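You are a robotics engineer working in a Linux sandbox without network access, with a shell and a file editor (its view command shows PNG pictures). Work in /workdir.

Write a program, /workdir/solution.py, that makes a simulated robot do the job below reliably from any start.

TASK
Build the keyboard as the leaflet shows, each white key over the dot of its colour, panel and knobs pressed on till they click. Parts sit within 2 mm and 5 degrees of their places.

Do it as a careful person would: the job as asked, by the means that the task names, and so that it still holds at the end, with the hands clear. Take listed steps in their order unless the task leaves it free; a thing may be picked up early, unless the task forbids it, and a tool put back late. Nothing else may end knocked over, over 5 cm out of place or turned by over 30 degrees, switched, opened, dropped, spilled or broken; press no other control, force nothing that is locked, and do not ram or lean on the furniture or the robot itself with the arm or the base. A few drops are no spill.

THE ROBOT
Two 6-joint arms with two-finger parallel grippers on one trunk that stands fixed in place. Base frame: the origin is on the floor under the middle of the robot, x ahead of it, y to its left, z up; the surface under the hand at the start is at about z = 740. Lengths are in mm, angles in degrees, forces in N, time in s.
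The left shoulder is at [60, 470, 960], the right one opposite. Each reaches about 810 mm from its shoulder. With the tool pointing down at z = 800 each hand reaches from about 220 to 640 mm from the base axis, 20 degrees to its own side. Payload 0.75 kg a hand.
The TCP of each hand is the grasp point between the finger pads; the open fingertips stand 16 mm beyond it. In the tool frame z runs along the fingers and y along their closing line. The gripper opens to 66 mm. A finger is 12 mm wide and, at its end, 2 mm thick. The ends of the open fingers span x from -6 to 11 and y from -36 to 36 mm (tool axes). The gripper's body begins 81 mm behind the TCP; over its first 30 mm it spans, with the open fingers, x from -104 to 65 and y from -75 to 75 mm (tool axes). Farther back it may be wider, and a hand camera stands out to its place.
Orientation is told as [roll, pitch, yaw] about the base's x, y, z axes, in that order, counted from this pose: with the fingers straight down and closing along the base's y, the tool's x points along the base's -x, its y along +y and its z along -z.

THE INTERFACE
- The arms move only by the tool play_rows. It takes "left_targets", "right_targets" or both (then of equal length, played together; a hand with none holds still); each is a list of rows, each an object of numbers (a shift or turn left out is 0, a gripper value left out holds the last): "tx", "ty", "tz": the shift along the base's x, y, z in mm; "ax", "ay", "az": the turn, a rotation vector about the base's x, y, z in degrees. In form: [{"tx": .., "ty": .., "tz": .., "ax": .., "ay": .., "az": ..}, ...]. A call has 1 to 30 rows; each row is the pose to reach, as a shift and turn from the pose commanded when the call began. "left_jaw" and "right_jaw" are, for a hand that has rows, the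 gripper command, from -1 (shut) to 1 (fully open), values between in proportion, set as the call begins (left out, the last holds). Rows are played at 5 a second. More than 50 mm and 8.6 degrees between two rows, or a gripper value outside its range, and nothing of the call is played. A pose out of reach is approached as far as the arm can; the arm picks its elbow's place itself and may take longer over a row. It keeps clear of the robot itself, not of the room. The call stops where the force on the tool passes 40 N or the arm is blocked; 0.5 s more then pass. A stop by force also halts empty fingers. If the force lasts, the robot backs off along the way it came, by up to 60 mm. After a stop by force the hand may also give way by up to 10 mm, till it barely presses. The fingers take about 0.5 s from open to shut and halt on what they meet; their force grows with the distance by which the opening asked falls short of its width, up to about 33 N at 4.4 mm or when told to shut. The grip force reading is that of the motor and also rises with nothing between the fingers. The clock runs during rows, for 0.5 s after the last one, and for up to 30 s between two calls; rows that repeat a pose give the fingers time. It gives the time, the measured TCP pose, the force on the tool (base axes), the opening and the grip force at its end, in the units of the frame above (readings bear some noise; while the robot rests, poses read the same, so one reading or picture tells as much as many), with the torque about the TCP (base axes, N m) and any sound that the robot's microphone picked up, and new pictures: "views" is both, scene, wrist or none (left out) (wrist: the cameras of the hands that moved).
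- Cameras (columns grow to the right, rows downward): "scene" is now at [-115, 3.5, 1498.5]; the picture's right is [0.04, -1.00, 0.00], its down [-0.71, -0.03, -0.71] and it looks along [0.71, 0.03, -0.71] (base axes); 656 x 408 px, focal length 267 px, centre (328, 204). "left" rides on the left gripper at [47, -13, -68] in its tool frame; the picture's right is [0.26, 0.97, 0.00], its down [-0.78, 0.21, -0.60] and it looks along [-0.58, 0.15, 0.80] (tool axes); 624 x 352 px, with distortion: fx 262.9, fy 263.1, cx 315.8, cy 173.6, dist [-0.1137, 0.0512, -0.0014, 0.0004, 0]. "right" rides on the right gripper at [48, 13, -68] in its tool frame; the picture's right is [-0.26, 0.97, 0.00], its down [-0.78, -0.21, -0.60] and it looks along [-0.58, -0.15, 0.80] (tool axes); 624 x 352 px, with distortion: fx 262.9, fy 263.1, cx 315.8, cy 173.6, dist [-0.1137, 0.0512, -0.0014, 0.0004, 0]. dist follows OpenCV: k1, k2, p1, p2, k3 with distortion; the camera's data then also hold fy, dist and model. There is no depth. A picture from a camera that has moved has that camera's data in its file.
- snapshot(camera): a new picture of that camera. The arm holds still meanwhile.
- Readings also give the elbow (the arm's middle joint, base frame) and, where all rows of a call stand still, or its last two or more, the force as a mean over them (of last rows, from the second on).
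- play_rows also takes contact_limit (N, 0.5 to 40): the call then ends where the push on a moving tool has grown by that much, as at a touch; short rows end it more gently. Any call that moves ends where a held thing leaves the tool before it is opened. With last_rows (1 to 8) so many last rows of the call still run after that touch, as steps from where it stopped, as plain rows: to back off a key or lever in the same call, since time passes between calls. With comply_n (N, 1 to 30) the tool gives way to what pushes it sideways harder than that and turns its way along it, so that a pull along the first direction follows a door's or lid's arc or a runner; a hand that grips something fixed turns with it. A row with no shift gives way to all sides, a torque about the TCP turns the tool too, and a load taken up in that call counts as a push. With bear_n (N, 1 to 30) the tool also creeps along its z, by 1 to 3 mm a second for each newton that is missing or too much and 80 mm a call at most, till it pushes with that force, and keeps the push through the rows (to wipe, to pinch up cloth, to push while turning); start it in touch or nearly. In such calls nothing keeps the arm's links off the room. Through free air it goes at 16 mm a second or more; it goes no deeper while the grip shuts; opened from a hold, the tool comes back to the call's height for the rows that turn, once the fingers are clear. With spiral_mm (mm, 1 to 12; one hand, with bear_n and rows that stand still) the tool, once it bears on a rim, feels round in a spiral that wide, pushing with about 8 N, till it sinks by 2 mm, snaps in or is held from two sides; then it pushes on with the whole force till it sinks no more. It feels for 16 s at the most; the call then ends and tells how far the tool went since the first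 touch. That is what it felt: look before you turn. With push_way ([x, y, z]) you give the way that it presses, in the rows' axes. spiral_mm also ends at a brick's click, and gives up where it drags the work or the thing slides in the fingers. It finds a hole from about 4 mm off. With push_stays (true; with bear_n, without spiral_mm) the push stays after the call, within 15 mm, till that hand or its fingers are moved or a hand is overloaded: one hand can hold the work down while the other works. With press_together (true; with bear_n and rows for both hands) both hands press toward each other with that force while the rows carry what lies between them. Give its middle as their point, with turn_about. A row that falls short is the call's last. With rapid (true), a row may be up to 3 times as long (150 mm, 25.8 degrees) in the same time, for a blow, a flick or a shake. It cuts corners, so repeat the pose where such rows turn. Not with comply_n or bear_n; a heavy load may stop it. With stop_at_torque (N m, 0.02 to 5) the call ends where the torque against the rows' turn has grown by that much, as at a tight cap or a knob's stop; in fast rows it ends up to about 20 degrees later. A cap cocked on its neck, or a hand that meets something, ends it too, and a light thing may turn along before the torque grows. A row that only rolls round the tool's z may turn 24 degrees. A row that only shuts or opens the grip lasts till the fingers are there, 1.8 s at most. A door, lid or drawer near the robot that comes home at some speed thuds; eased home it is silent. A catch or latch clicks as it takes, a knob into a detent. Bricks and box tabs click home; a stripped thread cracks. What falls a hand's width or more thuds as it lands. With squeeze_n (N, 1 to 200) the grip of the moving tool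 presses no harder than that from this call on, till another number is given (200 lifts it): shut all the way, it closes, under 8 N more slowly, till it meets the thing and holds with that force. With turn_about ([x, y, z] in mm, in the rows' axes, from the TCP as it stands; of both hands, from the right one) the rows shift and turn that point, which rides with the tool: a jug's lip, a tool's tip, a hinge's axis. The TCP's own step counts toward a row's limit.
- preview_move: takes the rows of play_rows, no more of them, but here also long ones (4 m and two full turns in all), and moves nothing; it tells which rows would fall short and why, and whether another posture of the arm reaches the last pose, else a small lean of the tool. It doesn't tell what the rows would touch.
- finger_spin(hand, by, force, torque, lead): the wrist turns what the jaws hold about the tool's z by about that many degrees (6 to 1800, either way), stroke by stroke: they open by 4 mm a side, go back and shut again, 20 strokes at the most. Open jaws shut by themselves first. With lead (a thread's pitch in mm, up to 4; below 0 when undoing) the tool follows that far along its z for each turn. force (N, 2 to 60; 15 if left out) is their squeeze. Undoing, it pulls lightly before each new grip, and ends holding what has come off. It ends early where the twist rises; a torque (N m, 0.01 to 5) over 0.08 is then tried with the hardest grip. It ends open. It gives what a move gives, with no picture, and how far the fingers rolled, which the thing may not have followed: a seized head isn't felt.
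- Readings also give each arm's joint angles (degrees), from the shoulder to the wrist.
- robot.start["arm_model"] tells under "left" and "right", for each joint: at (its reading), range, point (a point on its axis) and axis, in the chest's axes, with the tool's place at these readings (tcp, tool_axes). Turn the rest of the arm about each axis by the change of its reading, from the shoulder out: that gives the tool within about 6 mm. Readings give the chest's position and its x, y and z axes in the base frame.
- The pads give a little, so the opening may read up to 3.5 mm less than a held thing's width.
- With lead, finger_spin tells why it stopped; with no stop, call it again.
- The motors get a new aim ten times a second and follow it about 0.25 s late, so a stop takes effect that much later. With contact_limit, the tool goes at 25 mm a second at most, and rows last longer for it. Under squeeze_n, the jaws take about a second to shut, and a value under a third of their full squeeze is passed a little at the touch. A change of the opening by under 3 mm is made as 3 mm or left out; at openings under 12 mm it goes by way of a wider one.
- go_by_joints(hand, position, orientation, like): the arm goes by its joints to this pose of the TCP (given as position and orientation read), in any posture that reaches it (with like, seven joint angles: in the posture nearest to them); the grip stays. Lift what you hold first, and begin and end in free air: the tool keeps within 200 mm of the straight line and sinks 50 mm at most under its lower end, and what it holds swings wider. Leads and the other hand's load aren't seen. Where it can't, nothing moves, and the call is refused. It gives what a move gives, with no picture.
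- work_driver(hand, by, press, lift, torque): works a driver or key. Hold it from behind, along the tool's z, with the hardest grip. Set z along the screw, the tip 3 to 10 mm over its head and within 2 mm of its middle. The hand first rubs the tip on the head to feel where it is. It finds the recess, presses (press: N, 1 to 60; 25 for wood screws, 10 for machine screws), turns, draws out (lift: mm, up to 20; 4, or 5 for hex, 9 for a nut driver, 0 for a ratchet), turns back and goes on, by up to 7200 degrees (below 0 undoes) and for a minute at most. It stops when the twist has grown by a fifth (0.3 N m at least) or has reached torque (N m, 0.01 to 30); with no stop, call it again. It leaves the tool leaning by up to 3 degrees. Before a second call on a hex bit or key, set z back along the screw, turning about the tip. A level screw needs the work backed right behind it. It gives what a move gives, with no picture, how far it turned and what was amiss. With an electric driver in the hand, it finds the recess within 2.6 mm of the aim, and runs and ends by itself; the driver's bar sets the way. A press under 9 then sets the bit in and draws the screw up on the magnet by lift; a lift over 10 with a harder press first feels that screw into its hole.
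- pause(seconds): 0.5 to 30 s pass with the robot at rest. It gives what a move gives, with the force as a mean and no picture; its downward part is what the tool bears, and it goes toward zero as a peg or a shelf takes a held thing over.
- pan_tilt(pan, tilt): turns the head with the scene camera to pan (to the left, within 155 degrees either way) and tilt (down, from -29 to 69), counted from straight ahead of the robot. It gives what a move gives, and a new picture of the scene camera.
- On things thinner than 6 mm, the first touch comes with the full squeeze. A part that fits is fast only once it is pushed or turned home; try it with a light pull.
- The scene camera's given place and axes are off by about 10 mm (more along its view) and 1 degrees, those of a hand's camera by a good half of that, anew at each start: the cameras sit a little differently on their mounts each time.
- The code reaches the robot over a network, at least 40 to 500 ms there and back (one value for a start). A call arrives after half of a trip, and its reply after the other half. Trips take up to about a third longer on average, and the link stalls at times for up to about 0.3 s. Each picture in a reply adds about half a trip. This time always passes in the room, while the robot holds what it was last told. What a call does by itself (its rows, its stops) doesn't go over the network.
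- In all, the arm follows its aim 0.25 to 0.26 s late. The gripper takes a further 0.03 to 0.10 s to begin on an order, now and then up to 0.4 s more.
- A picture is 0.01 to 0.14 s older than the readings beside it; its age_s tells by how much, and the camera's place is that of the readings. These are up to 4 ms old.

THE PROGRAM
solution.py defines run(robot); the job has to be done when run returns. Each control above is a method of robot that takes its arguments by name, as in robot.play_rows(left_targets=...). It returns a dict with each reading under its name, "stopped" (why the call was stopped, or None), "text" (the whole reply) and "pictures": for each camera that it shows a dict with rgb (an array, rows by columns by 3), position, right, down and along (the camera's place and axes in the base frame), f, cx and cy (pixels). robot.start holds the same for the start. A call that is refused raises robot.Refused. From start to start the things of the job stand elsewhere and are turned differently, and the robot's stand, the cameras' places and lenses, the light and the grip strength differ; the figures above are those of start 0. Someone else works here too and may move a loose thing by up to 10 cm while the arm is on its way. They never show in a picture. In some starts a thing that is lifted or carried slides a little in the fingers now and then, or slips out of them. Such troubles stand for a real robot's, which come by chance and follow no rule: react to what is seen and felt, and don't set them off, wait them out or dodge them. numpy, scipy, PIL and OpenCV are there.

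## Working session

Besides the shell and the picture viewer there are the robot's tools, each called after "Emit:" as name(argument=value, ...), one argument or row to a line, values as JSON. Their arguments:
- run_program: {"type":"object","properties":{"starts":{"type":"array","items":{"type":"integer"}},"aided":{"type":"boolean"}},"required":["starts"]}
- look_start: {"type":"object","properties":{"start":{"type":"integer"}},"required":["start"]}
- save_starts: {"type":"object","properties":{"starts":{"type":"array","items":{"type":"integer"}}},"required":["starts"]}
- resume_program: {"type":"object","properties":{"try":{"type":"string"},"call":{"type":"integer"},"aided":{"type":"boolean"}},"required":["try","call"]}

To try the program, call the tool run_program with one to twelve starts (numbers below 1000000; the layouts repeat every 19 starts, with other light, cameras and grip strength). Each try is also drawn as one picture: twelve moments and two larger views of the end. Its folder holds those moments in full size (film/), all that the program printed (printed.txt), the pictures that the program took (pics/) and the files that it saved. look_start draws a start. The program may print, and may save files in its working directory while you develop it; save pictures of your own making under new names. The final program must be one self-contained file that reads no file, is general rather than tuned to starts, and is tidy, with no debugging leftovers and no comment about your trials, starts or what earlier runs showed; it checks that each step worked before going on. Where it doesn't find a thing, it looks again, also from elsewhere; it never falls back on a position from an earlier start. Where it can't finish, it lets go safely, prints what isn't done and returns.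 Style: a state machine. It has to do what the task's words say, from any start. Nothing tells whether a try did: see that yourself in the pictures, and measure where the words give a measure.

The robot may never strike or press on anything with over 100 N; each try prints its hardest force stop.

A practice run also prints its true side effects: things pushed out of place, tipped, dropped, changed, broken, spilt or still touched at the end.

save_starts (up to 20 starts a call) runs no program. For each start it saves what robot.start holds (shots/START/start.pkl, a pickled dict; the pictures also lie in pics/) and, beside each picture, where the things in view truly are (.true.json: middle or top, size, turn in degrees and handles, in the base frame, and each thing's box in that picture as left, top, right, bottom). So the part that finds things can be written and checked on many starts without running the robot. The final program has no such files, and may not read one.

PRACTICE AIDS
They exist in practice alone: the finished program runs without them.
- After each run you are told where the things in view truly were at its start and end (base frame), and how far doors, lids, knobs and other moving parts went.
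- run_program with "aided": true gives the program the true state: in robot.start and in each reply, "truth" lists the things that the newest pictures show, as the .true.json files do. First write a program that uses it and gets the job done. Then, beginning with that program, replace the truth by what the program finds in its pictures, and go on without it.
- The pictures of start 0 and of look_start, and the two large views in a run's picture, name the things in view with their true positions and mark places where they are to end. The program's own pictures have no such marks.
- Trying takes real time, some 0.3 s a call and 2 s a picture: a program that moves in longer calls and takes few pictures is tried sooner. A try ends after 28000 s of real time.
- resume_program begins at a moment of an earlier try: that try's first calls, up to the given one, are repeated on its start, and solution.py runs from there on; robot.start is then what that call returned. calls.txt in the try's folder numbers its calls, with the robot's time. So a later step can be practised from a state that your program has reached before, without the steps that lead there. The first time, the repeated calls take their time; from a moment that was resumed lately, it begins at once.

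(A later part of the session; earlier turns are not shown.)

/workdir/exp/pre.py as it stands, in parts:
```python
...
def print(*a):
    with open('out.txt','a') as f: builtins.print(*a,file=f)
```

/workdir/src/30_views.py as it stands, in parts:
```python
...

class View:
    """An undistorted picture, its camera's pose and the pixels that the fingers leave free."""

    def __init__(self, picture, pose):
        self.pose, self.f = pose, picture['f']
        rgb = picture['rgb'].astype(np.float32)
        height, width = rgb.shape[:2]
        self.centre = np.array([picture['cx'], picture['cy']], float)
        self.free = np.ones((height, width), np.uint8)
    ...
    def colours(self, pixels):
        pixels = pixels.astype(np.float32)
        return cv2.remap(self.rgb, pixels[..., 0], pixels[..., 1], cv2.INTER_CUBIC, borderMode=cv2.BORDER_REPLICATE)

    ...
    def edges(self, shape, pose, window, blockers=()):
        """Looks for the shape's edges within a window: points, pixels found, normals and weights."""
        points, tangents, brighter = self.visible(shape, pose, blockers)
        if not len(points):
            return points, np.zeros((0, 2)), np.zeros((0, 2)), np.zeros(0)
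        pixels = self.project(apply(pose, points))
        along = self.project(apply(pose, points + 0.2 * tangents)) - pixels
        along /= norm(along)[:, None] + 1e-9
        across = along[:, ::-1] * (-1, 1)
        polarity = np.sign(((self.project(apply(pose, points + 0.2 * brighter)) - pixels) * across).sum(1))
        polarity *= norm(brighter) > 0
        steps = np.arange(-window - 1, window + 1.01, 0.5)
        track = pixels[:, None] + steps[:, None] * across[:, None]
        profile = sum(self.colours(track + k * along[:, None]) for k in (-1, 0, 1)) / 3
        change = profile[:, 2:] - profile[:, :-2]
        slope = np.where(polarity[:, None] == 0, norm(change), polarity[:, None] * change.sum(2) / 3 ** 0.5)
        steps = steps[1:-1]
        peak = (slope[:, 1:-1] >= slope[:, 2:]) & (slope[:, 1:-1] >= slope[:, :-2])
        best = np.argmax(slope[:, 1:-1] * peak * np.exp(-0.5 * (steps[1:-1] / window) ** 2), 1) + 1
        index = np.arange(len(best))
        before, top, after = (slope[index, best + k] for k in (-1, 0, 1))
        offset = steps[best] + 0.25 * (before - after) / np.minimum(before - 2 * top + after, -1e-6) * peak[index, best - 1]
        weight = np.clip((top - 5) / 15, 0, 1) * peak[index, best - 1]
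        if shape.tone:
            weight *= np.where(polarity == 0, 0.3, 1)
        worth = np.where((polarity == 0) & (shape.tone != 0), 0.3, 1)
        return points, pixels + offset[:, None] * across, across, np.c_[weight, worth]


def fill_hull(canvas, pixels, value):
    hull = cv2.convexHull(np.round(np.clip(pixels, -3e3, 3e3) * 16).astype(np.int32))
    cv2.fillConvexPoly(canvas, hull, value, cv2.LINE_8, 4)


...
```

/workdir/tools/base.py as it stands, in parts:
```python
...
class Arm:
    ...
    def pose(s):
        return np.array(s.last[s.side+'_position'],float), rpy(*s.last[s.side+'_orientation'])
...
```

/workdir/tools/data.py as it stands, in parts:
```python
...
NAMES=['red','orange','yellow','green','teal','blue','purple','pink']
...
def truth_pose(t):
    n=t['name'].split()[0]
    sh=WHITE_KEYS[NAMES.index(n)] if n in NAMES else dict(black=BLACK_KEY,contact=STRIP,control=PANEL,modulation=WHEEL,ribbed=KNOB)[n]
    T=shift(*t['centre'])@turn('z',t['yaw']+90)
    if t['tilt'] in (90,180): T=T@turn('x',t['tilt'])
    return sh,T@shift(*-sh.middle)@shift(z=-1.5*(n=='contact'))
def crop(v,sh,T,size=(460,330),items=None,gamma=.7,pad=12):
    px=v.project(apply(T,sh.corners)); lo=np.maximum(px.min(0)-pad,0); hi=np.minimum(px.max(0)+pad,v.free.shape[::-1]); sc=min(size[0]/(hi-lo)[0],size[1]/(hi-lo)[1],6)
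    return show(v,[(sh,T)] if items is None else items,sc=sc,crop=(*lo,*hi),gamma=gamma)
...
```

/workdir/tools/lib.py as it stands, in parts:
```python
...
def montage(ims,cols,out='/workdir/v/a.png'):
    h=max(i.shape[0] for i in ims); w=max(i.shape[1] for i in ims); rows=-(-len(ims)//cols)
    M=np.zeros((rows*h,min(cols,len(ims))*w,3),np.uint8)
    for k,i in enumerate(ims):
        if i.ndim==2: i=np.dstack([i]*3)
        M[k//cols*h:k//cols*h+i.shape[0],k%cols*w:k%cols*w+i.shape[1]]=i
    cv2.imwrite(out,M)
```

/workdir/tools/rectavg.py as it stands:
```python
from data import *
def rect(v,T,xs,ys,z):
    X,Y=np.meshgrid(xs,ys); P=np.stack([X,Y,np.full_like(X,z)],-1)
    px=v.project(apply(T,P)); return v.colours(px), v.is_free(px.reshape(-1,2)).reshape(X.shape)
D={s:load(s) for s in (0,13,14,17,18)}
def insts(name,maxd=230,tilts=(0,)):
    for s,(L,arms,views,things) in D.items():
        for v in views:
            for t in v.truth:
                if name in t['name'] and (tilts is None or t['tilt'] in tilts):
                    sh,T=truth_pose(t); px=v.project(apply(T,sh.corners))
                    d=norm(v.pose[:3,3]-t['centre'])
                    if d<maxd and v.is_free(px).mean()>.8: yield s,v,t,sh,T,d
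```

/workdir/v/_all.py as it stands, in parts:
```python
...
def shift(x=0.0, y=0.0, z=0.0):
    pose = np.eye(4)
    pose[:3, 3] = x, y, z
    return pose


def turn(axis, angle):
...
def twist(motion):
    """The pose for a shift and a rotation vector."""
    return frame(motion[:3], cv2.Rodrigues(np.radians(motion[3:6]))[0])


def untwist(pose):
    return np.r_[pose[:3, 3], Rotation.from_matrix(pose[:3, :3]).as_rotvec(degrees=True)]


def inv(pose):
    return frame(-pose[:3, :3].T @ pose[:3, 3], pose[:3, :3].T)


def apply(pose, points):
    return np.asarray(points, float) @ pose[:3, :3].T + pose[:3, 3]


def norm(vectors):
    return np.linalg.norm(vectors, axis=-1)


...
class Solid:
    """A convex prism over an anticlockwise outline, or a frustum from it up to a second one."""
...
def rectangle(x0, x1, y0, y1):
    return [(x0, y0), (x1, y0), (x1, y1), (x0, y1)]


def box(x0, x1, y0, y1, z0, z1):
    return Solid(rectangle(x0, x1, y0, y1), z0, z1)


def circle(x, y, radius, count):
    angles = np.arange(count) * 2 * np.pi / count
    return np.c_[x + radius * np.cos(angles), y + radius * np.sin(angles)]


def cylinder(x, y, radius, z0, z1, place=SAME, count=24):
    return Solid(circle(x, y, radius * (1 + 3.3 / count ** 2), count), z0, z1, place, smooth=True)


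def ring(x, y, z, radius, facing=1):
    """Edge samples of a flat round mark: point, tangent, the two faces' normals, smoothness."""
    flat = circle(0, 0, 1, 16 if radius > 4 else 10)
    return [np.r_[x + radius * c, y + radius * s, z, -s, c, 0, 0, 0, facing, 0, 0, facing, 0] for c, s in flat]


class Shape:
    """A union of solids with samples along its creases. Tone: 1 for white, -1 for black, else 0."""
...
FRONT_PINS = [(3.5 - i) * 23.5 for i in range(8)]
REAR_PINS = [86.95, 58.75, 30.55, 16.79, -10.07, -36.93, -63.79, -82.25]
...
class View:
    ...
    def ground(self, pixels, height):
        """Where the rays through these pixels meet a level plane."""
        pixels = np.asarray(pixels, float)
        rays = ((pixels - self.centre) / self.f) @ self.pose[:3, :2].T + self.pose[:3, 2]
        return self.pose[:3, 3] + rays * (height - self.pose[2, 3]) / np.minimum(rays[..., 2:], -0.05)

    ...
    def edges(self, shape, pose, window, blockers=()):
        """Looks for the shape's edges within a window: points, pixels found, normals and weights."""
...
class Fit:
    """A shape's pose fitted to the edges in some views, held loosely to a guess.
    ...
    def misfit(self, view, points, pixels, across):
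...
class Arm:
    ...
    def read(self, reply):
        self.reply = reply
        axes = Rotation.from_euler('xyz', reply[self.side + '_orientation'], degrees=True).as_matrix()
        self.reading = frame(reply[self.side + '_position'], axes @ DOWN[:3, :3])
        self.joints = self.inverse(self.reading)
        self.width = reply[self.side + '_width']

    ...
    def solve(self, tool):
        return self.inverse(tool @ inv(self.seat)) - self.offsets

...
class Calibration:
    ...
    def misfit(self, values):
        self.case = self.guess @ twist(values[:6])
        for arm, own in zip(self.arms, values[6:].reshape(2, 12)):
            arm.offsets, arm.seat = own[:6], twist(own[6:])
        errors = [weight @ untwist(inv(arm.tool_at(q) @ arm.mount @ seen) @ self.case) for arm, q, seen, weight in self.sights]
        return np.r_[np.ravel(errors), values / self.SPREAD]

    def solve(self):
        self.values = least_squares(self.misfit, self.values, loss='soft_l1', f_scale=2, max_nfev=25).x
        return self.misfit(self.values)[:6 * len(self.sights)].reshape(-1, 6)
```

View /workdir/v/a.png

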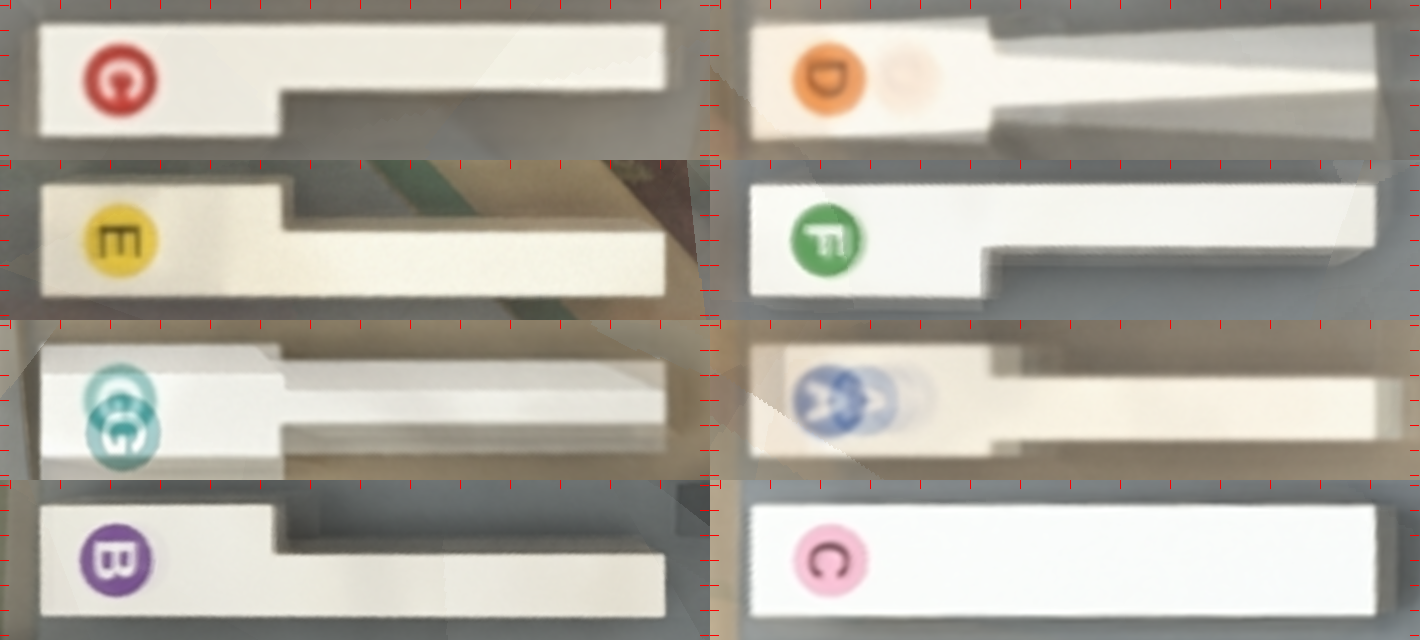

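```bash
cd /workdir/tools && cat > pfit.py <<'E'
from rectavg import *
def multi(v,sh,T,spread,n=8,jit=(2.5,2.5,1,.3,.3,1.5)):
    rng=np.random.default_rng(0); best=None
    for k in range(n):
        c=shift(*sh.middle)
        f=Fit([(v,sh,())],T,spread,(5,3,2,2),T@c@twist(rng.normal(size=6)*jit*bool(k))@inv(c))
        if best is None or f.count>best.count: best=f
    return best
def pfit(make,theta,items,spread=(4,4,1.5,.5,.5,3),iters=4,hold=3.,minshare=.4,window=2):
    """items: (view,key,guess); make(theta,key)->Shape"""
    names=list(theta); x=np.array([theta[k] for k in names],float); x0=x.copy()
    for it in range(iters):
        cache={}
        def shapes(key):
            if key not in cache:
                b=make(dict(zip(names,x)),key); J=[]
                for i in range(len(x)):
                    for e in (.003,-.003):
                        y=x.copy(); y[i]+=e; o=make(dict(zip(names,y)),key)
                        if o.samples.shape==b.samples.shape and np.abs(o.samples-b.samples)[:,:3].max()<.1: J.append((o.samples-b.samples)[:,:3]/e); break
                    else: J.append(np.zeros((len(b.samples),3)))
                cache[key]=b,np.array(J)
            return cache[key]
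        H=np.eye(len(x))/hold**2; g=(x-x0)/hold**2; shares=[]; out=[]
        for v,key,T in items:
            sh,J=shapes(key); f=multi(v,sh,T,spread); out.append((v,sh,f))
            if f.share<minshare: continue
            shares.append(f.share)
            p,px,ac,w=v.edges(sh,f.pose,window); err,sl=f.misfit(v,p,px,ac)
            idx=np.argmin(norm(p[:,None]-sh.samples[None,:,:3]),1)
            A=np.einsum('knd,nd->nk',J[:,idx],sl[:,:3]); t=w[:,0]/(1+(err/.7)**2)
            B=np.linalg.inv(sl.T@(sl*t[:,None])+np.diag(1/np.array(spread)**2.)/4); C=A.T@(sl*t[:,None])
            H+=A.T@(A*t[:,None])-C@B@C.T; g+=A.T@(t*err)-C@B@(sl.T@(t*err)+untwist(inv(T)@f.pose)/np.array(spread)**2/4)
        x-=np.linalg.solve(H,g)
        print(len(shares),'of',len(items),round(np.mean(shares),2),' '.join(f'{n}={a:.2f}' for n,a in zip(names,x)))
    print('sd',np.sqrt(np.diag(np.linalg.inv(H))))
    return out
E
cat > t.py <<'E'
from pfit import *
def make(p,i):
    off=REAR_PINS[i]-FRONT_PINS[i]; tail=2*p['w'] if i==7 else p['t1'] if i<3 else p['t2']
    return Shape([box(-34,p['step'],-p['w'],p['w'],0,p['h']),box(p['step'],p['end'],off-tail/2,off+tail/2,0,p['h'])],
       [ring(p['dot'],0,p['h'],p['r']),ring(p['h1'],0,0,p['hr'],-1),ring(p['h2'],off,0,p['hr2'],-1)],tone=1)
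items=[(v,i,T) for i,n in enumerate(NAMES) for s,v,t,sh,T,d in insts(n,300,(0,180))]
print([ (s,t['tilt'],t['yaw']) for s,v,t,sh,T,d in insts('teal',400,(180,))])
out=pfit(make,dict(step=14,w=11,h=16,end=91,t1=12.6,t2=11.93,dot=-18,r=7.4,h1=0,h2=82,hr=1.9,hr2=1.9),items)
bad=sorted(out,key=lambda o:o[2].share)
montage([crop(v,sh,f.pose,(400,260),gamma=1) for v,sh,f in bad[:8]+[o for o in out if o[2].pose[2,2]<0][:4]],4)
print([round(f.share,2) for v,sh,f in bad])
E
time python3 t.py
```

```text
[(13, 180, 96.0), (13, 180, 96.0), (13, 180, 96.0), (13, 180, 96.0)]
73 of 86 0.85 step=14.32 w=11.34 h=15.32 end=91.84 t1=13.29 t2=12.54 dot=-18.01 r=7.36 h1=0.00 h2=82.00 hr=1.90 hr2=1.90
73 of 86 0.91 step=14.35 w=11.38 h=15.14 end=91.79 t1=13.38 t2=12.62 dot=-18.02 r=7.34 h1=0.00 h2=82.00 hr=1.90 hr2=1.90
73 of 86 0.9 step=14.36 w=11.38 h=15.10 end=91.76 t1=13.38 t2=12.63 dot=-18.02 r=7.33 h1=0.00 h2=82.00 hr=1.90 hr2=1.90
73 of 86 0.9 step=14.36 w=11.39 h=15.09 end=91.76 t1=13.39 t2=12.64 dot=-18.02 r=7.33 h1=0.00 h2=82.00 hr=1.90 hr2=1.90
sd [0.12 0.03 0.1  0.24 0.07 0.04 0.08 0.05 3.   3.   3.   3.  ]
[np.float64(0.07), np.float64(0.12), np.float64(0.13), np.float64(0.18), np.float64(0.19), np.float64(0.21), np.float64(0.21), np.float64(0.21), np.float64(0.24), np.float64(0.29), np.float64(0.35), np.float64(0.38), np.float64(0.4), np.float64(0.42), np.float64(0.43), np.float64(0.48), np.float64(0.68), np.float64(0.73), np.float64(0.75), np.float64(0.83), np.float64(0.85), np.float64(0.85), np.float64(0.86), np.float64(0.87), np.float64(0.87), np.float64(0.89), np.float64(0.89), np.float64(0.89), np.float64(0.89), np.float64(0.9), np.float64(0.9), np.float64(0.9), np.float64(0.9), np.float64(0.91), np.float64(0.91), np.float64(0.92), np.float64(0.92), np.float64(0.92), np.float64(0.92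), np.float64(0.92), np.float64(0.92), np.float64(0.92), np.float64(0.93), np.float64(0.93), np.float64(0.93), np.float64(0.93), np.float64(0.93), np.float64(0.93), np.float64(0.93), np.float64(0.93), np.float64(0.94), np.float64(0.94), np.float64(0.94), np.float64(0.94), np.float64(0.94), np.float64(0.94), np.float64(0.94), np.float64(0.95), np.float64(0.95), np.float64(0.95), np.float64(0.95), np.float64(0.95), np.float64(0.95), np.float64(0.95), np.float64(0.96), np.float64(0.96), np.float64(0.96), np.float64(0.96), np.float64(0.96), np.float64(0.96), np.float64(0.96), np.float64(0.96), np.float64(0.96), np.float64(0.97), np.float64(0.97), np.float64(0.97), np.float64(0.97), np.float64(0.97), np.float64(0.97), np.float64(0.97), np.float64(0.97), np.float64(0.98), np.float64(0.98), np.float64(0.98), np.float64(0.99), np.float64(0.99)]
real	0m19.644s
user	0m19.999s
sys	0m0.547s
```

View /workdir/v/a.png

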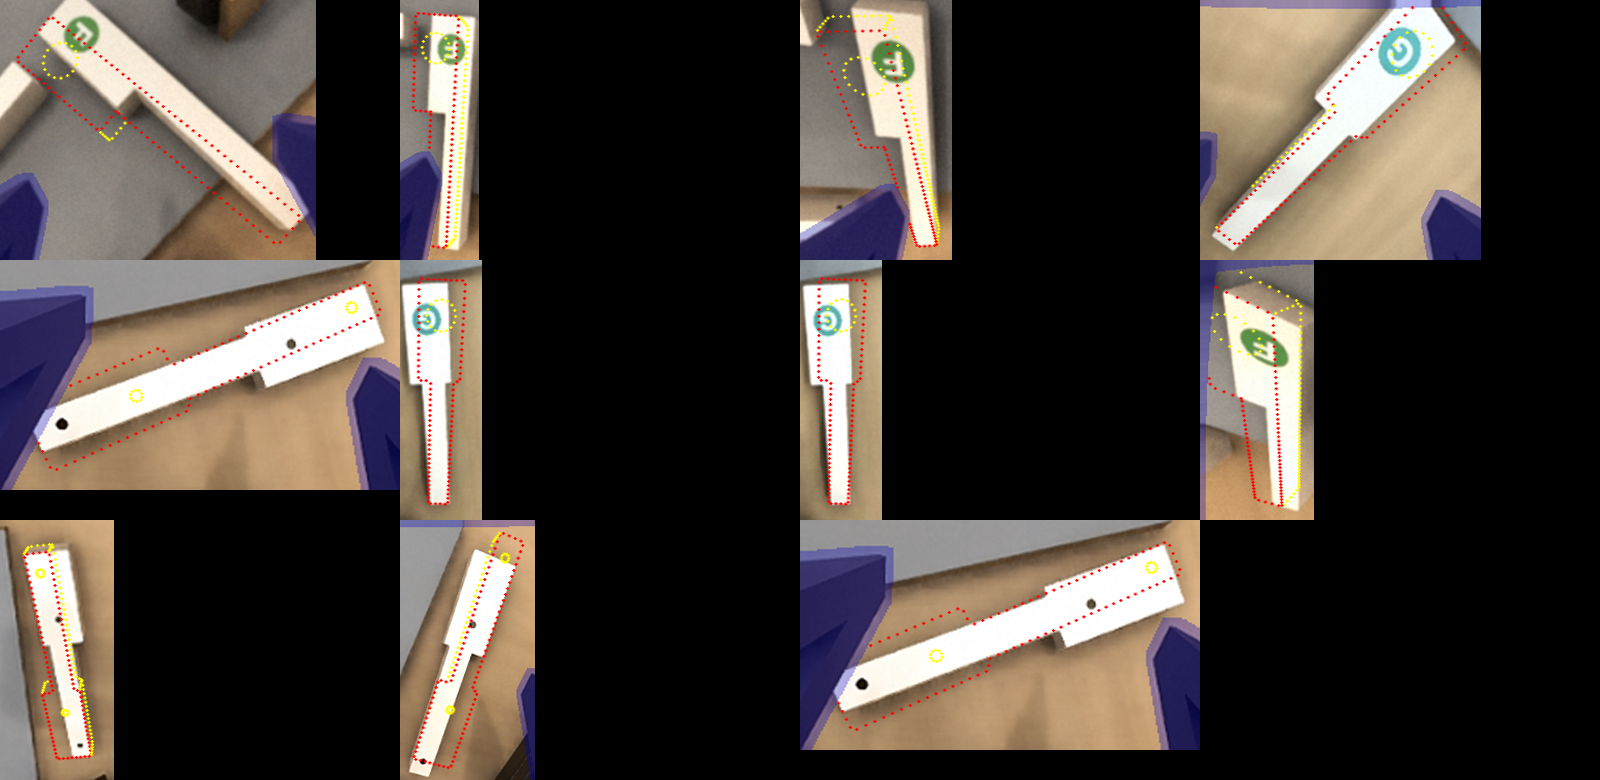

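```bash
cd /workdir/tools && sed -i "s/if t\['tilt'\] in (90,180): T=T@turn('x',t\['tilt'\])/if t['tilt'] in (90,180): T=T@turn('x' if t['tilt']==90 else 'y',t['tilt'])/" data.py && sed -i 's/n=8,jit=(2.5,2.5,1,.3,.3,1.5)/n=14,jit=(3.5,3.5,1,.3,.3,1.5)/' pfit.py && cat > t.py <<'E'
from pfit import *
def make(p,i):
    off=REAR_PINS[i]-FRONT_PINS[i]; tail=2*p['w'] if i==7 else p['t1'] if i<3 else p['t2']
    return Shape([box(-34,p['step'],-p['w'],p['w'],0,p['h']),box(p['step'],p['end'],off-tail/2,off+tail/2,0,p['h'])],
       [ring(p['dot'],0,p['h'],p['r']),ring(p['h1'],0,0,p['hr'],-1),ring(p['h2'],off,0,p['hr2'],-1)],tone=1)
items=[(v,i,T) for i,n in enumerate(NAMES) for s,v,t,sh,T,d in insts(n,300,(0,180))]
th=dict(step=14,w=11,h=16,end=91,t1=12.6,t2=11.93,dot=-18,r=7.4,h1=2,h2=84,hr=1.9,hr2=1.9)
out=pfit(make,th,items,iters=2,minshare=.6)
montage([crop(v,sh,f.pose,(500,300),gamma=1) for v,sh,f in [o for o in out if o[2].pose[2,2]<0][:4]],4)
for s in D:
    print(s); pfit(make,th,[i for i in items if i[0] in D[s][2]],iters=1,minshare=.6)
for s in D:
    for v in D[s][2]: v.rgb=255*(np.maximum(v.rgb,0)/255)**2.2
out=pfit(make,th,items,iters=2,minshare=.6)
E
time python3 t.py | grep -v sd
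```

```text
85 of 86 0.87 step=14.29 w=11.32 h=15.37 end=91.87 t1=13.24 t2=12.52 dot=-17.98 r=7.35 h1=1.04 h2=84.99 hr=1.78 hr2=1.84
85 of 86 0.93 step=14.32 w=11.36 h=15.17 end=91.72 t1=13.33 t2=12.59 dot=-17.99 r=7.33 h1=0.60 h2=84.53 hr=1.69 hr2=1.78
0
23 of 23 0.89 step=14.45 w=11.38 h=15.49 end=92.07 t1=13.44 t2=12.52 dot=-17.87 r=7.41 h1=2.00 h2=84.00 hr=1.90 hr2=1.90
13
16 of 17 0.81 step=14.21 w=11.28 h=15.40 end=91.60 t1=13.42 t2=12.48 dot=-17.89 r=7.27 h1=1.02 h2=84.73 hr=1.78 hr2=1.83
14
10 of 10 0.85 step=14.31 w=11.37 h=14.89 end=91.89 t1=13.15 t2=12.68 dot=-17.97 r=7.31 h1=2.00 h2=84.00 hr=1.90 hr2=1.90
17
13 of 13 0.91 step=14.06 w=11.25 h=15.46 end=91.08 t1=13.13 t2=12.37 dot=-18.16 r=7.39 h1=2.00 h2=84.00 hr=1.90 hr2=1.90
18
23 of 23 0.88 step=14.26 w=11.31 h=15.35 end=92.07 t1=13.20 t2=12.54 dot=-18.05 r=7.33 h1=2.00 h2=84.00 hr=1.90 hr2=1.90
84 of 86 0.91 step=13.94 w=11.17 h=15.37 end=91.27 t1=12.91 t2=12.24 dot=-18.12 r=7.45 h1=1.04 h2=83.47 hr=1.84 hr2=1.89
85 of 86 0.93 step=13.95 w=11.19 h=15.21 end=91.27 t1=12.94 t2=12.28 dot=-18.13 r=7.47 h1=0.19 h2=82.95 hr=1.74 hr2=1.85
real	0m40.176s
user	0m40.329s
sys	0m0.596s
```

View /workdir/v/a.png

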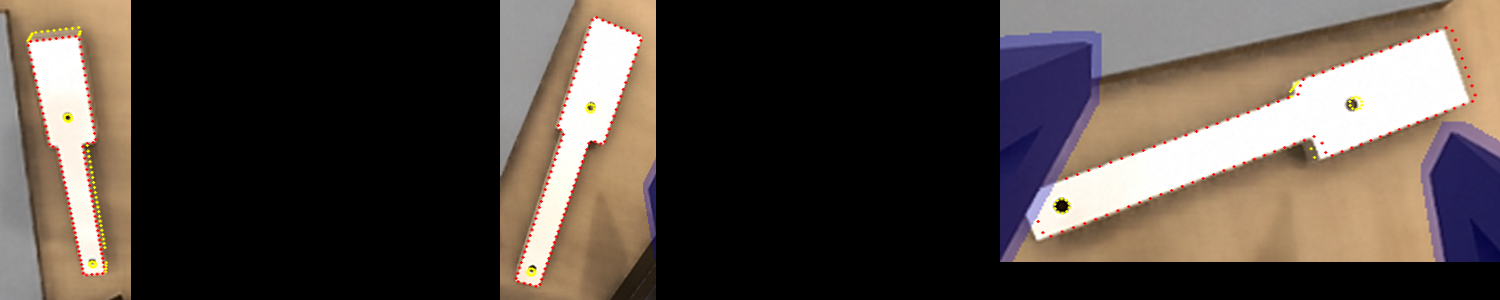

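```bash
cd /workdir && python3 - <<'E'
s=open('src/30_views.py').read()
a=s.index("        steps = np.arange(-window - 1")
b=s.index("def fill_hull")
s=s[:a]+'''        steps = np.arange(-window - 1.5, window + 1.51, 0.5)
        track = pixels[:, None] + steps[:, None] * across[:, None]
        profile = sum(self.colours(track + k * along[:, None]) for k in (-1, 0, 1)) / 3
        slope, light_slope = (np.where(polarity[:, None] == 0, norm(change), polarity[:, None] * change.sum(2) / 3 ** 0.5)
                              for change in (level[:, 2:] - level[:, :-2] for level in (profile, profile ** 2)))
        steps, index = steps[1:-1], np.arange(len(points))
        peak = slope[:, 2:-2] * (slope[:, 2:-2] >= np.maximum(slope[:, 1:-3], slope[:, 3:-1]))
        best = np.argmax(peak * np.exp(-0.5 * (steps[2:-2] / window) ** 2), 1)
        weight = np.clip((peak[index, best] - 5) / 15, 0, 1)
        best += 1 + np.argmax([light_slope[index, best + k] for k in (1, 2, 3)], 0)
        before, top, after = (light_slope[index, best + k] for k in (-1, 0, 1))
        offset = steps[best] + np.clip(0.25 * (before - after) / np.minimum(before - 2 * top + after, -1e-6), -0.4, 0.4)
        worth = np.where((polarity == 0) & (shape.tone != 0), 0.3, 1)
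        return points, pixels + (offset + GLARE * polarity)[:, None] * across, across, np.c_[weight * worth, worth]


'''+s[b:]
s=s.replace("class View:","GLARE = 0.2\n\n\nclass View:")
open('src/30_views.py','w').write(s)
E
cd tools; cat > t.py <<'E'
from pfit import *
def make(p,i):
    off=REAR_PINS[i]-FRONT_PINS[i]; tail=2*p['w'] if i==7 else p['t1'] if i<3 else p['t2']
    return Shape([box(-34,p['step'],-p['w'],p['w'],0,p['h']),box(p['step'],p['end'],off-tail/2,off+tail/2,0,p['h'])],
       [ring(p['dot'],0,p['h'],p['r']),ring(p['h1'],0,0,p['hr'],-1),ring(p['h2'],off,0,p['hr2'],-1)],tone=1)
items=[(v,i,T) for i,n in enumerate(NAMES) for s,v,t,sh,T,d in insts(n,300,(0,180))]
th=dict(step=14,w=11,h=16,end=91,t1=12.6,t2=11.93,dot=-18,r=7.4,h1=0,h2=82,hr=1.9,hr2=1.9)
out=pfit(make,th,items,iters=2,minshare=.6)
ims=[]
for n,k in (('black',8),('ribbed',4),('modul',4)):
    c=sorted(insts(n,400,(0,15,14,13,16)),key=lambda i:i[-1])[:k]
    ims+=[crop(v,sh,T,(400,300),items=[],gamma=.55,pad=8) for s,v,t,sh,T,d in c]
    print(n,[round(i[-1]) for i in c])
montage(ims,4)
E
time python3 t.py | grep -v sd
```

```text
85 of 86 0.93 step=13.64 w=11.03 h=15.53 end=90.76 t1=12.61 t2=11.98 dot=-18.24 r=7.43 h1=-0.15 h2=82.12 hr=1.88 hr2=1.88
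85 of 86 0.94 step=13.63 w=11.04 h=15.42 end=90.83 t1=12.62 t2=11.99 dot=-18.26 r=7.45 h1=-0.14 h2=82.20 hr=1.88 hr2=1.89
black [136, 137, 137, 139, 139, 140, 141, 143]
ribbed []
modul [126, 131, 132, 136]
real	0m18.271s
user	0m18.660s
sys	0m0.511s
```

View /workdir/v/a.png

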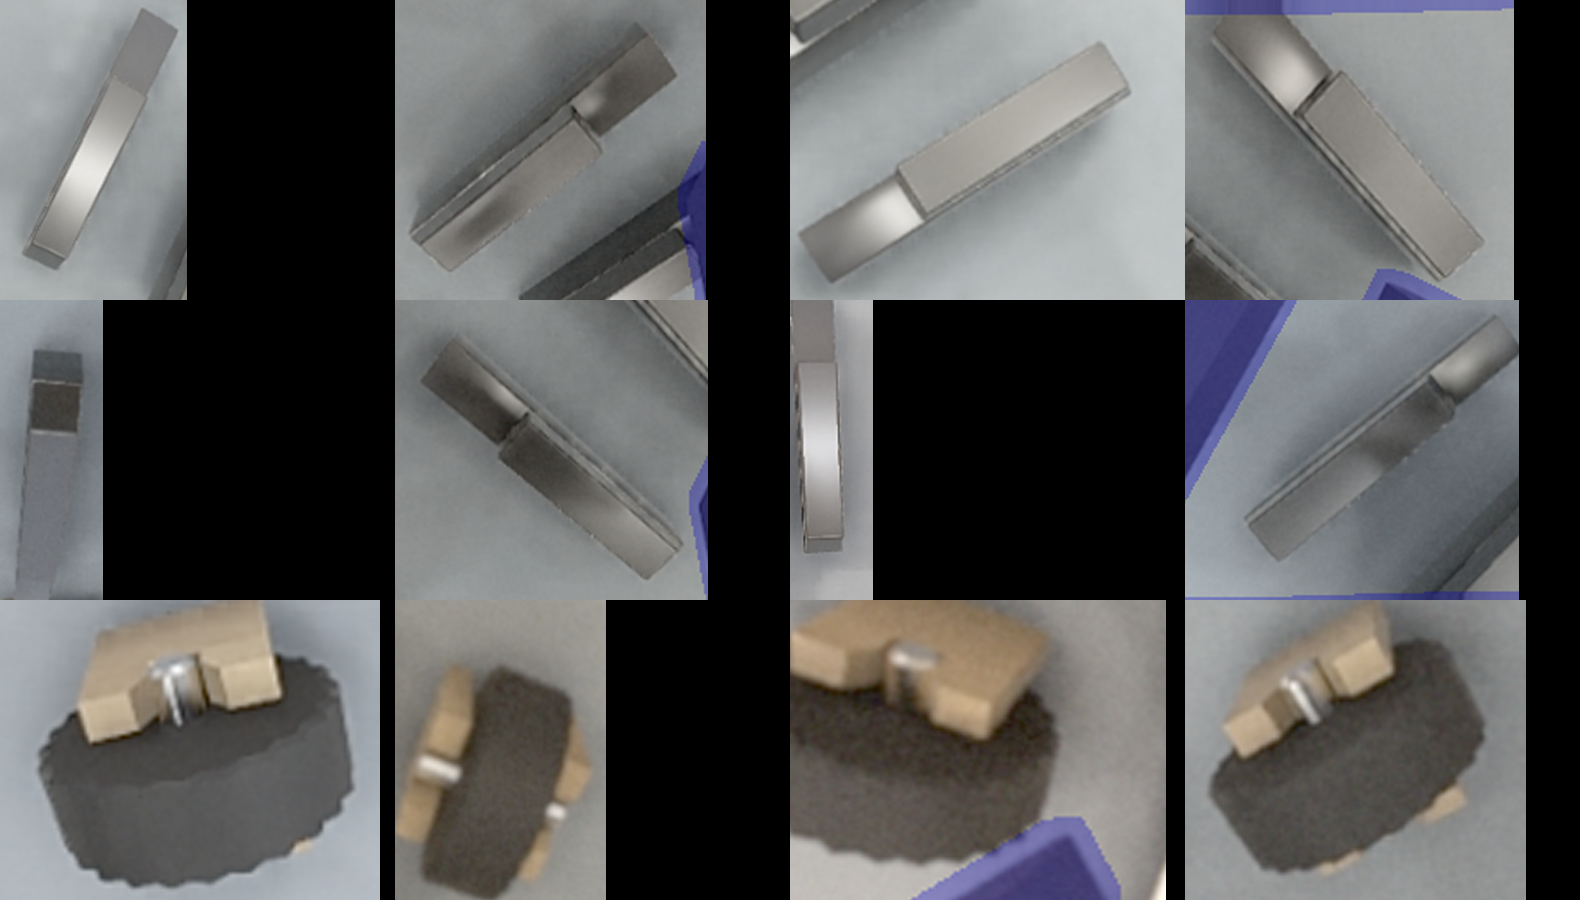

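```bash
cd /workdir/tools; cat > t.py <<'E'
from pfit import *
print([t for s in D for t in D[s][3] if 'knob' in t['name']][:3])
def make(p,i):
    return Shape([box(-9,p['end'],-p['w'],p['w'],0,p['h']),
      Solid(rectangle(p['x0'],p['x1'],-p['w0'],p['w0']),p['h'],p['top'],roof=rectangle(p['x2'],p['x3'],-p['w1'],p['w1']))],tone=0)
items=[(v,0,T) for s,v,t,sh,T,d in insts('black',260,(0,))]
th=dict(end=67,w=6,h=15.5,x0=-8.9,x1=45,w0=5.9,top=27,x2=-4,x3=44,w1=5)
out=pfit(make,th,items,iters=4,minshare=.4,hold=2,spread=(4,4,1,.3,.3,3))
out.sort(key=lambda o:norm(o[0].pose[:3,3]-o[2].pose[:3,3]))
def obl(o): e=apply(inv(o[2].pose),o[0].pose[:3,3]); return -abs(e[1])/norm(e)**2
montage([crop(v,sh,f.pose,(400,300),gamma=.6,pad=6) for v,sh,f in out[:4]+sorted(out,key=obl)[:8]],4)
print(np.round([o[2].share for o in out],2))
E
time python3 t.py
```

```text
[]
40 of 40 0.67 end=66.90 w=5.93 h=15.74 x0=-8.73 x1=44.83 w0=5.77 top=26.90 x2=-3.54 x3=44.34 w1=5.12
40 of 40 0.69 end=66.95 w=5.92 h=15.80 x0=-8.68 x1=44.71 w0=5.75 top=26.78 x2=-3.30 x3=44.53 w1=5.22
40 of 40 0.7 end=67.03 w=5.91 h=15.82 x0=-8.69 x1=44.59 w0=5.74 top=26.73 x2=-3.17 x3=44.66 w1=5.27
40 of 40 0.7 end=67.01 w=5.90 h=15.83 x0=-8.71 x1=44.49 w0=5.72 top=26.71 x2=-3.10 x3=44.70 w1=5.30
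sd [0.17 0.02 0.11 0.18 0.22 0.09 0.13 0.08 0.14 0.02]
[0.65 0.61 0.69 0.87 0.63 0.59 0.57 0.73 0.76 0.85 0.69 0.81 0.8  0.71 0.69 0.6  0.72 0.55 0.82 0.69 0.79 0.6  0.69 0.73 0.7  0.71 0.71 0.58 0.54 0.78 0.59 0.61 0.6  0.75 0.73 0.79 0.84 0.54 0.88
 0.87]
real	0m14.585s
user	0m15.033s
sys	0m0.536s
```

View /workdir/v/a.png

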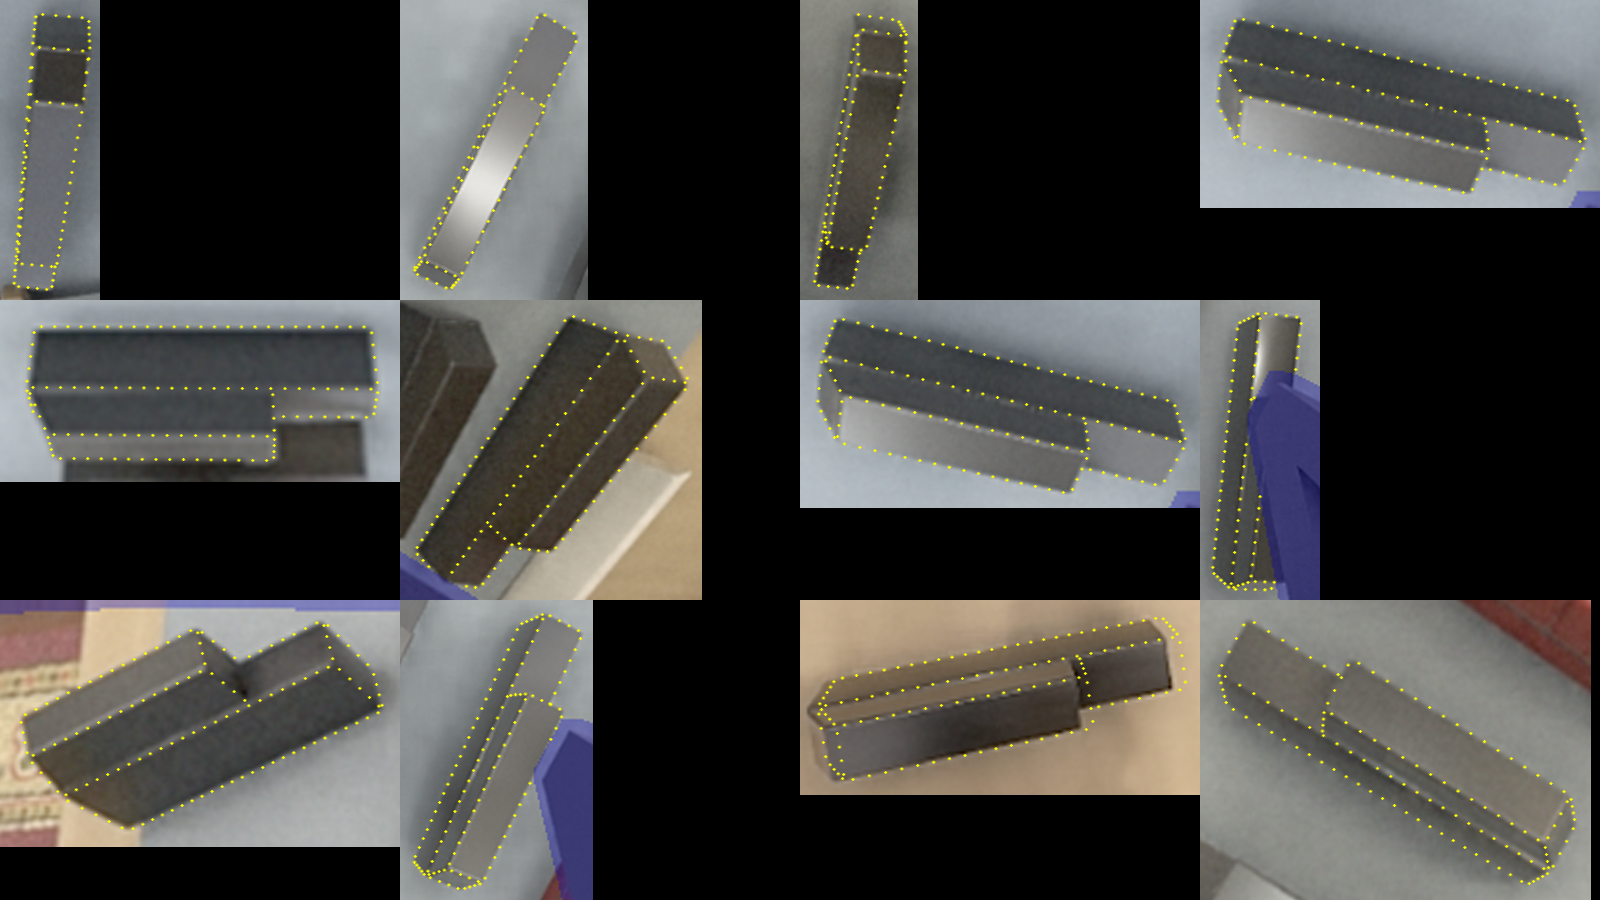

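```bash
cd /workdir/tools; cat > t.py <<'E'
from pfit import *
print({t['name'] for s in D for t in D[s][3]})
def make(p,i):
    return Shape([box(p['x0'],p['x1'],-p['w'],p['w'],0,p['h'])],[ring(0,y*p['p'],p['h'],p['r']) for y in (-1,0,1)],tone=1)
items=[(v,0,T) for s,v,t,sh,T,d in insts('control',360,(0,))]
out=pfit(make,dict(x0=-37,x1=18,w=94,h=8,p=60,r=4.5),items,iters=4,minshare=.4,hold=2,spread=(4,4,1,.3,.3,3))
out.sort(key=lambda o:norm(o[0].pose[:3,3]-o[2].pose[:3,3]))
ims=[crop(v,sh,f.pose,(500,330),gamma=1,pad=10) for v,sh,f in out[:6]]
print(np.round([o[2].share for o in out],2))
def make(p,i):
    return Shape([box(-p['w'],p['w'],-p['l'],p['l'],0,p['h'])],[ring(0,y*p['p'],p['h'],p['r']) for y in (-1,1)],tone=0)
items=[(v,0,T) for s,v,t,sh,T,d in insts('contact',330,(0,))]
out=pfit(make,dict(w=7,l=92,h=5,p=86,r=2.2),items,iters=4,minshare=.4,hold=2,spread=(4,4,1,.3,.3,3))
out.sort(key=lambda o:norm(o[0].pose[:3,3]-o[2].pose[:3,3]))
ims+=[crop(v,sh,f.pose,(500,330),gamma=1,pad=10) for v,sh,f in out[:6]]
print(np.round([o[2].share for o in out],2))
montage(ims,4)
E
time python3 t.py; grep -h -o '"name": "[^"]*"' /workdir/shots/*/pics/*.true.json | sort | uniq -c
```

```text
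{'control panel', 'yellow dot piano key', 'pink dot piano key', 'modulation wheel', 'blue dot piano key', 'red dot piano key', 'black piano key', 'teal dot piano key', 'contact strip', 'green dot piano key', 'orange dot piano key', 'purple dot piano key'}
1 of 1 0.95 x0=-36.48 x1=16.99 w=93.19 h=7.84 p=59.98 r=4.72
1 of 1 0.98 x0=-36.50 x1=16.99 w=93.21 h=7.81 p=60.01 r=4.73
1 of 1 0.98 x0=-36.50 x1=16.99 w=93.21 h=7.81 p=60.01 r=4.73
1 of 1 0.98 x0=-36.50 x1=16.99 w=93.21 h=7.81 p=60.01 r=4.73
sd [0.63 0.58 0.69 0.58 0.69 0.36]
[0.98]
10 of 11 0.8 w=6.90 l=92.32 h=5.63 p=86.54 r=2.19
10 of 11 0.86 w=6.88 l=92.38 h=5.81 p=86.67 r=2.19
10 of 11 0.86 w=6.88 l=92.36 h=5.84 p=86.67 r=2.20
10 of 11 0.86 w=6.88 l=92.34 h=5.84 p=86.66 r=2.20
sd [0.05 0.29 0.11 0.28 0.08]
[0.36 0.95 0.9  0.93 0.93 0.53 0.96 0.77 0.76 0.9  0.96]
    285 "name": "black piano key"
     57 "name": "blue dot piano key"
     57 "name": "contact strip"
     57 "name": "control panel"
     57 "name": "green dot piano key"
     57 "name": "modulation wheel"
     57 "name": "orange dot piano key"
     57 "name": "pink dot piano key"
     57 "name": "purple dot piano key"
     57 "name": "red dot piano key"
     57 "name": "teal dot piano key"
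     57 "name": "yellow dot piano key"
real	0m6.918s
user	0m7.206s
sys	0m0.759s
```

View /workdir/v/a.png

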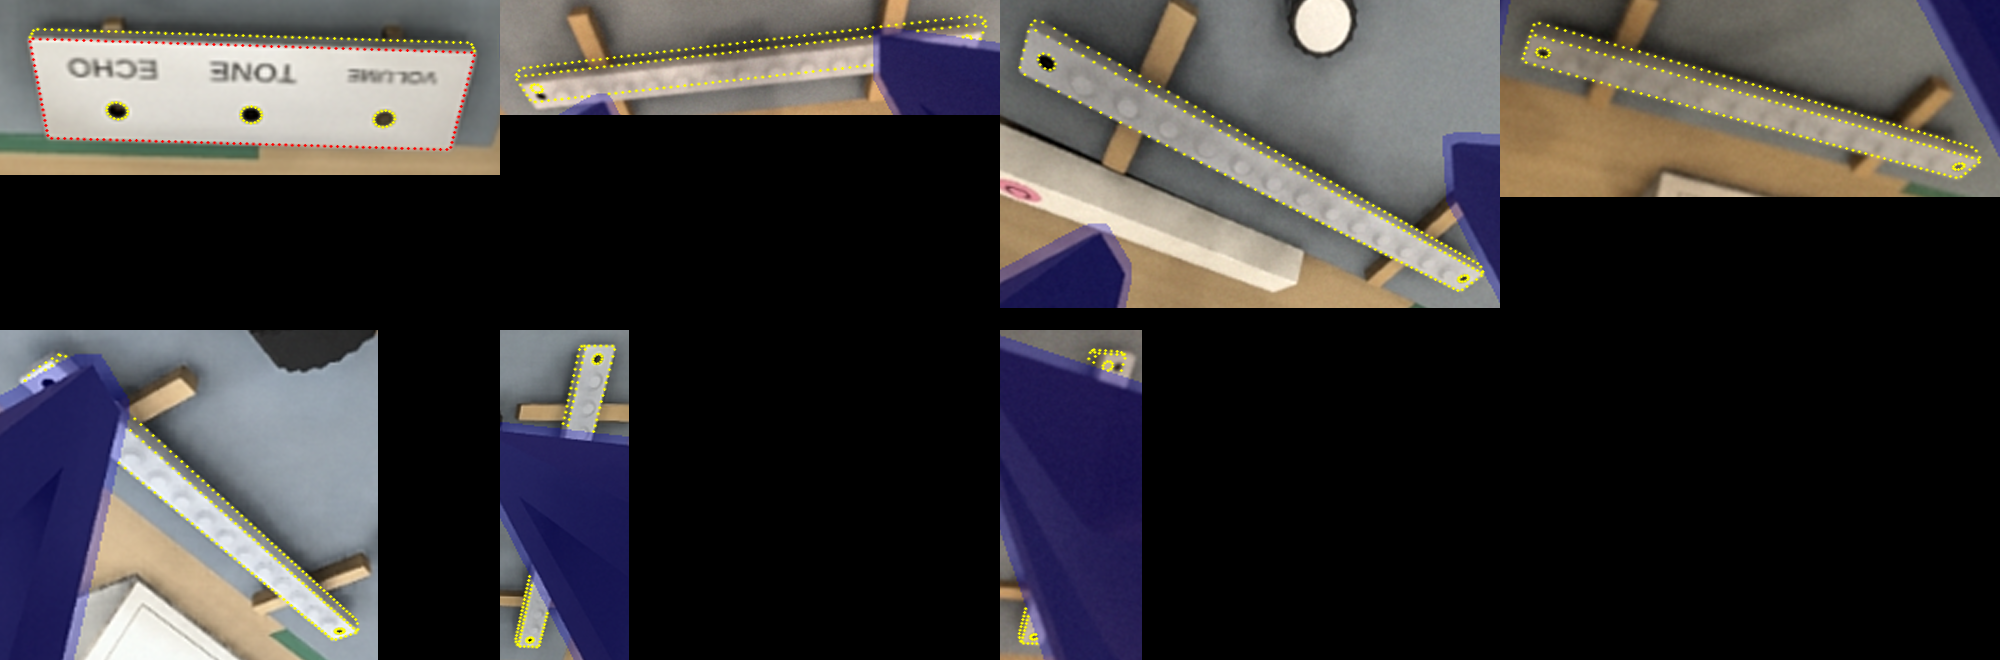

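```bash
cd /workdir/tools; sed -i 's/def insts(name,maxd=230,tilts=(0,)):/def insts(name,maxd=230,tilts=(0,),seen=.8):/; s/v.is_free(px).mean()>.8/v.is_free(v.project(apply(T,sh.samples[:,:3]))).mean()>seen/' rectavg.py; cat > t.py <<'E'
from pfit import *
def make(p,i):
    return Shape([box(p['x0'],p['x1'],-p['w'],p['w'],0,p['h'])],[ring(0,y*p['p'],p['h'],p['r']) for y in (-1,0,1)],tone=1)
items=[(v,0,T) for s,v,t,sh,T,d in insts('control',380,(0,),.5)]
out=pfit(make,dict(x0=-37,x1=18,w=94,h=8,p=60,r=4.5),items,iters=3,minshare=.6,hold=2,spread=(4,4,1,.3,.3,3))
print(np.round([o[2].share for o in out],2))
def make(p,i):
    return Shape([cylinder(0,0,p['r'],-p['w'],p['w'],turn('x',90),32),cylinder(0,0,p['a'],-p['l'],p['l'],turn('x',90),12)],tone=-1)
items=[(v,0,T) for s,v,t,sh,T,d in insts('modul',330,None,.6)]
out=pfit(make,dict(r=19.7,w=7,a=3,l=14),items,iters=3,minshare=.4,hold=2,spread=(4,4,1,.3,.01,3))
out.sort(key=lambda o:norm(o[0].pose[:3,3]-o[2].pose[:3,3]))
ims=[crop(v,sh,f.pose,(400,330),gamma=.7,pad=20) for v,sh,f in out[:8]]
print(np.round([o[2].share for o in out],2))
# knobs: white discs with a dark rim
c=[]
for s in D:
    for v in D[s][2]:
        g=v.rgb.min(2); n,lab,st,ce=cv2.connectedComponentsWithStats(np.uint8((g>150)&(v.free>0)))
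        for k in range(1,n):
            P=v.ground(ce[k],765); d=norm(P-v.pose[:3,3]); a=st[k,4]*(d/v.f)**2
            if 80<a<260 and max(st[k,2:4])*d/v.f<24 and d<240 and P[1]<0:
                m=np.uint8(lab==k); rim=cv2.dilate(m,np.ones((7,7)))>cv2.dilate(m,np.ones((3,3)))
                if np.median(g[rim])<60: c.append((d,s,v,P))
c.sort(key=lambda i:i[0]); print([(round(i[0]),i[1]) for i in c])
def make(p,i):
    return Shape([Solid(circle(0,0,p['r0'],24),0,p['h'],smooth=True,roof=circle(0,0,p['r1'],24))],[ring(0,0,p['h']+p['d'],p['r'])],tone=-1,step=2)
out=pfit(make,dict(r0=9,r1=8.5,h=16,r=7,d=0),[(v,0,shift(P[0],P[1],749)) for d,s,v,P in c],iters=3,minshare=.4,hold=2,spread=(4,4,1,.3,.3,.01))
ims+=[crop(v,sh,f.pose,(400,330),gamma=.7,pad=8) for v,sh,f in out[:8]]
montage(ims,4)
E
time python3 t.py
```

```text
21 of 21 0.88 x0=-36.55 x1=17.30 w=93.09 h=7.68 p=59.67 r=4.75
21 of 21 0.92 x0=-36.57 x1=17.24 w=93.17 h=7.63 p=59.87 r=4.85
21 of 21 0.92 x0=-36.57 x1=17.24 w=93.18 h=7.61 p=59.90 r=4.86
sd [0.12 0.09 0.24 0.11 0.18 0.05]
[0.98 0.98 0.87 0.79 0.74 0.97 0.98 0.98 0.92 0.97 0.97 0.96 0.91 0.66 0.97 0.97 0.97 0.98 0.97 0.83 0.88]
32 of 36 0.55 r=19.82 w=6.76 a=3.28 l=13.80
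32 of 36 0.58 r=19.91 w=6.61 a=3.54 l=13.64
32 of 36 0.6 r=19.94 w=6.54 a=3.74 l=13.52
sd [0.06 0.05 0.08 0.09]
[0.59 0.16 0.49 0.62 0.28 0.48 0.59 0.25 0.57 0.51 0.68 0.45 0.26 0.6  0.65 0.59 0.58 0.55 0.64 0.59 0.64 0.64 0.66 0.64 0.63 0.62 0.56 0.54 0.65 0.57 0.68 0.68 0.63 0.58 0.6  0.57]
[(133, 17), (137, 13), (140, 17), (142, 17), (143, 17), (152, 13), (157, 17), (166, 17), (180, 0), (214, 0), (214, 0), (215, 0), (227, 17), (227, 17), (228, 17)]
15 of 15 0.51 r0=9.48 r1=9.03 h=16.44 r=7.11 d=0.10
15 of 15 0.77 r0=9.70 r1=9.42 h=15.78 r=7.16 d=0.69
14 of 15 0.9 r0=9.72 r1=9.56 h=15.55 r=7.18 d=0.93
sd [0.1  0.06 0.35 0.08 0.3 ]
real	0m21.473s
user	0m21.807s
sys	0m0.816s
```

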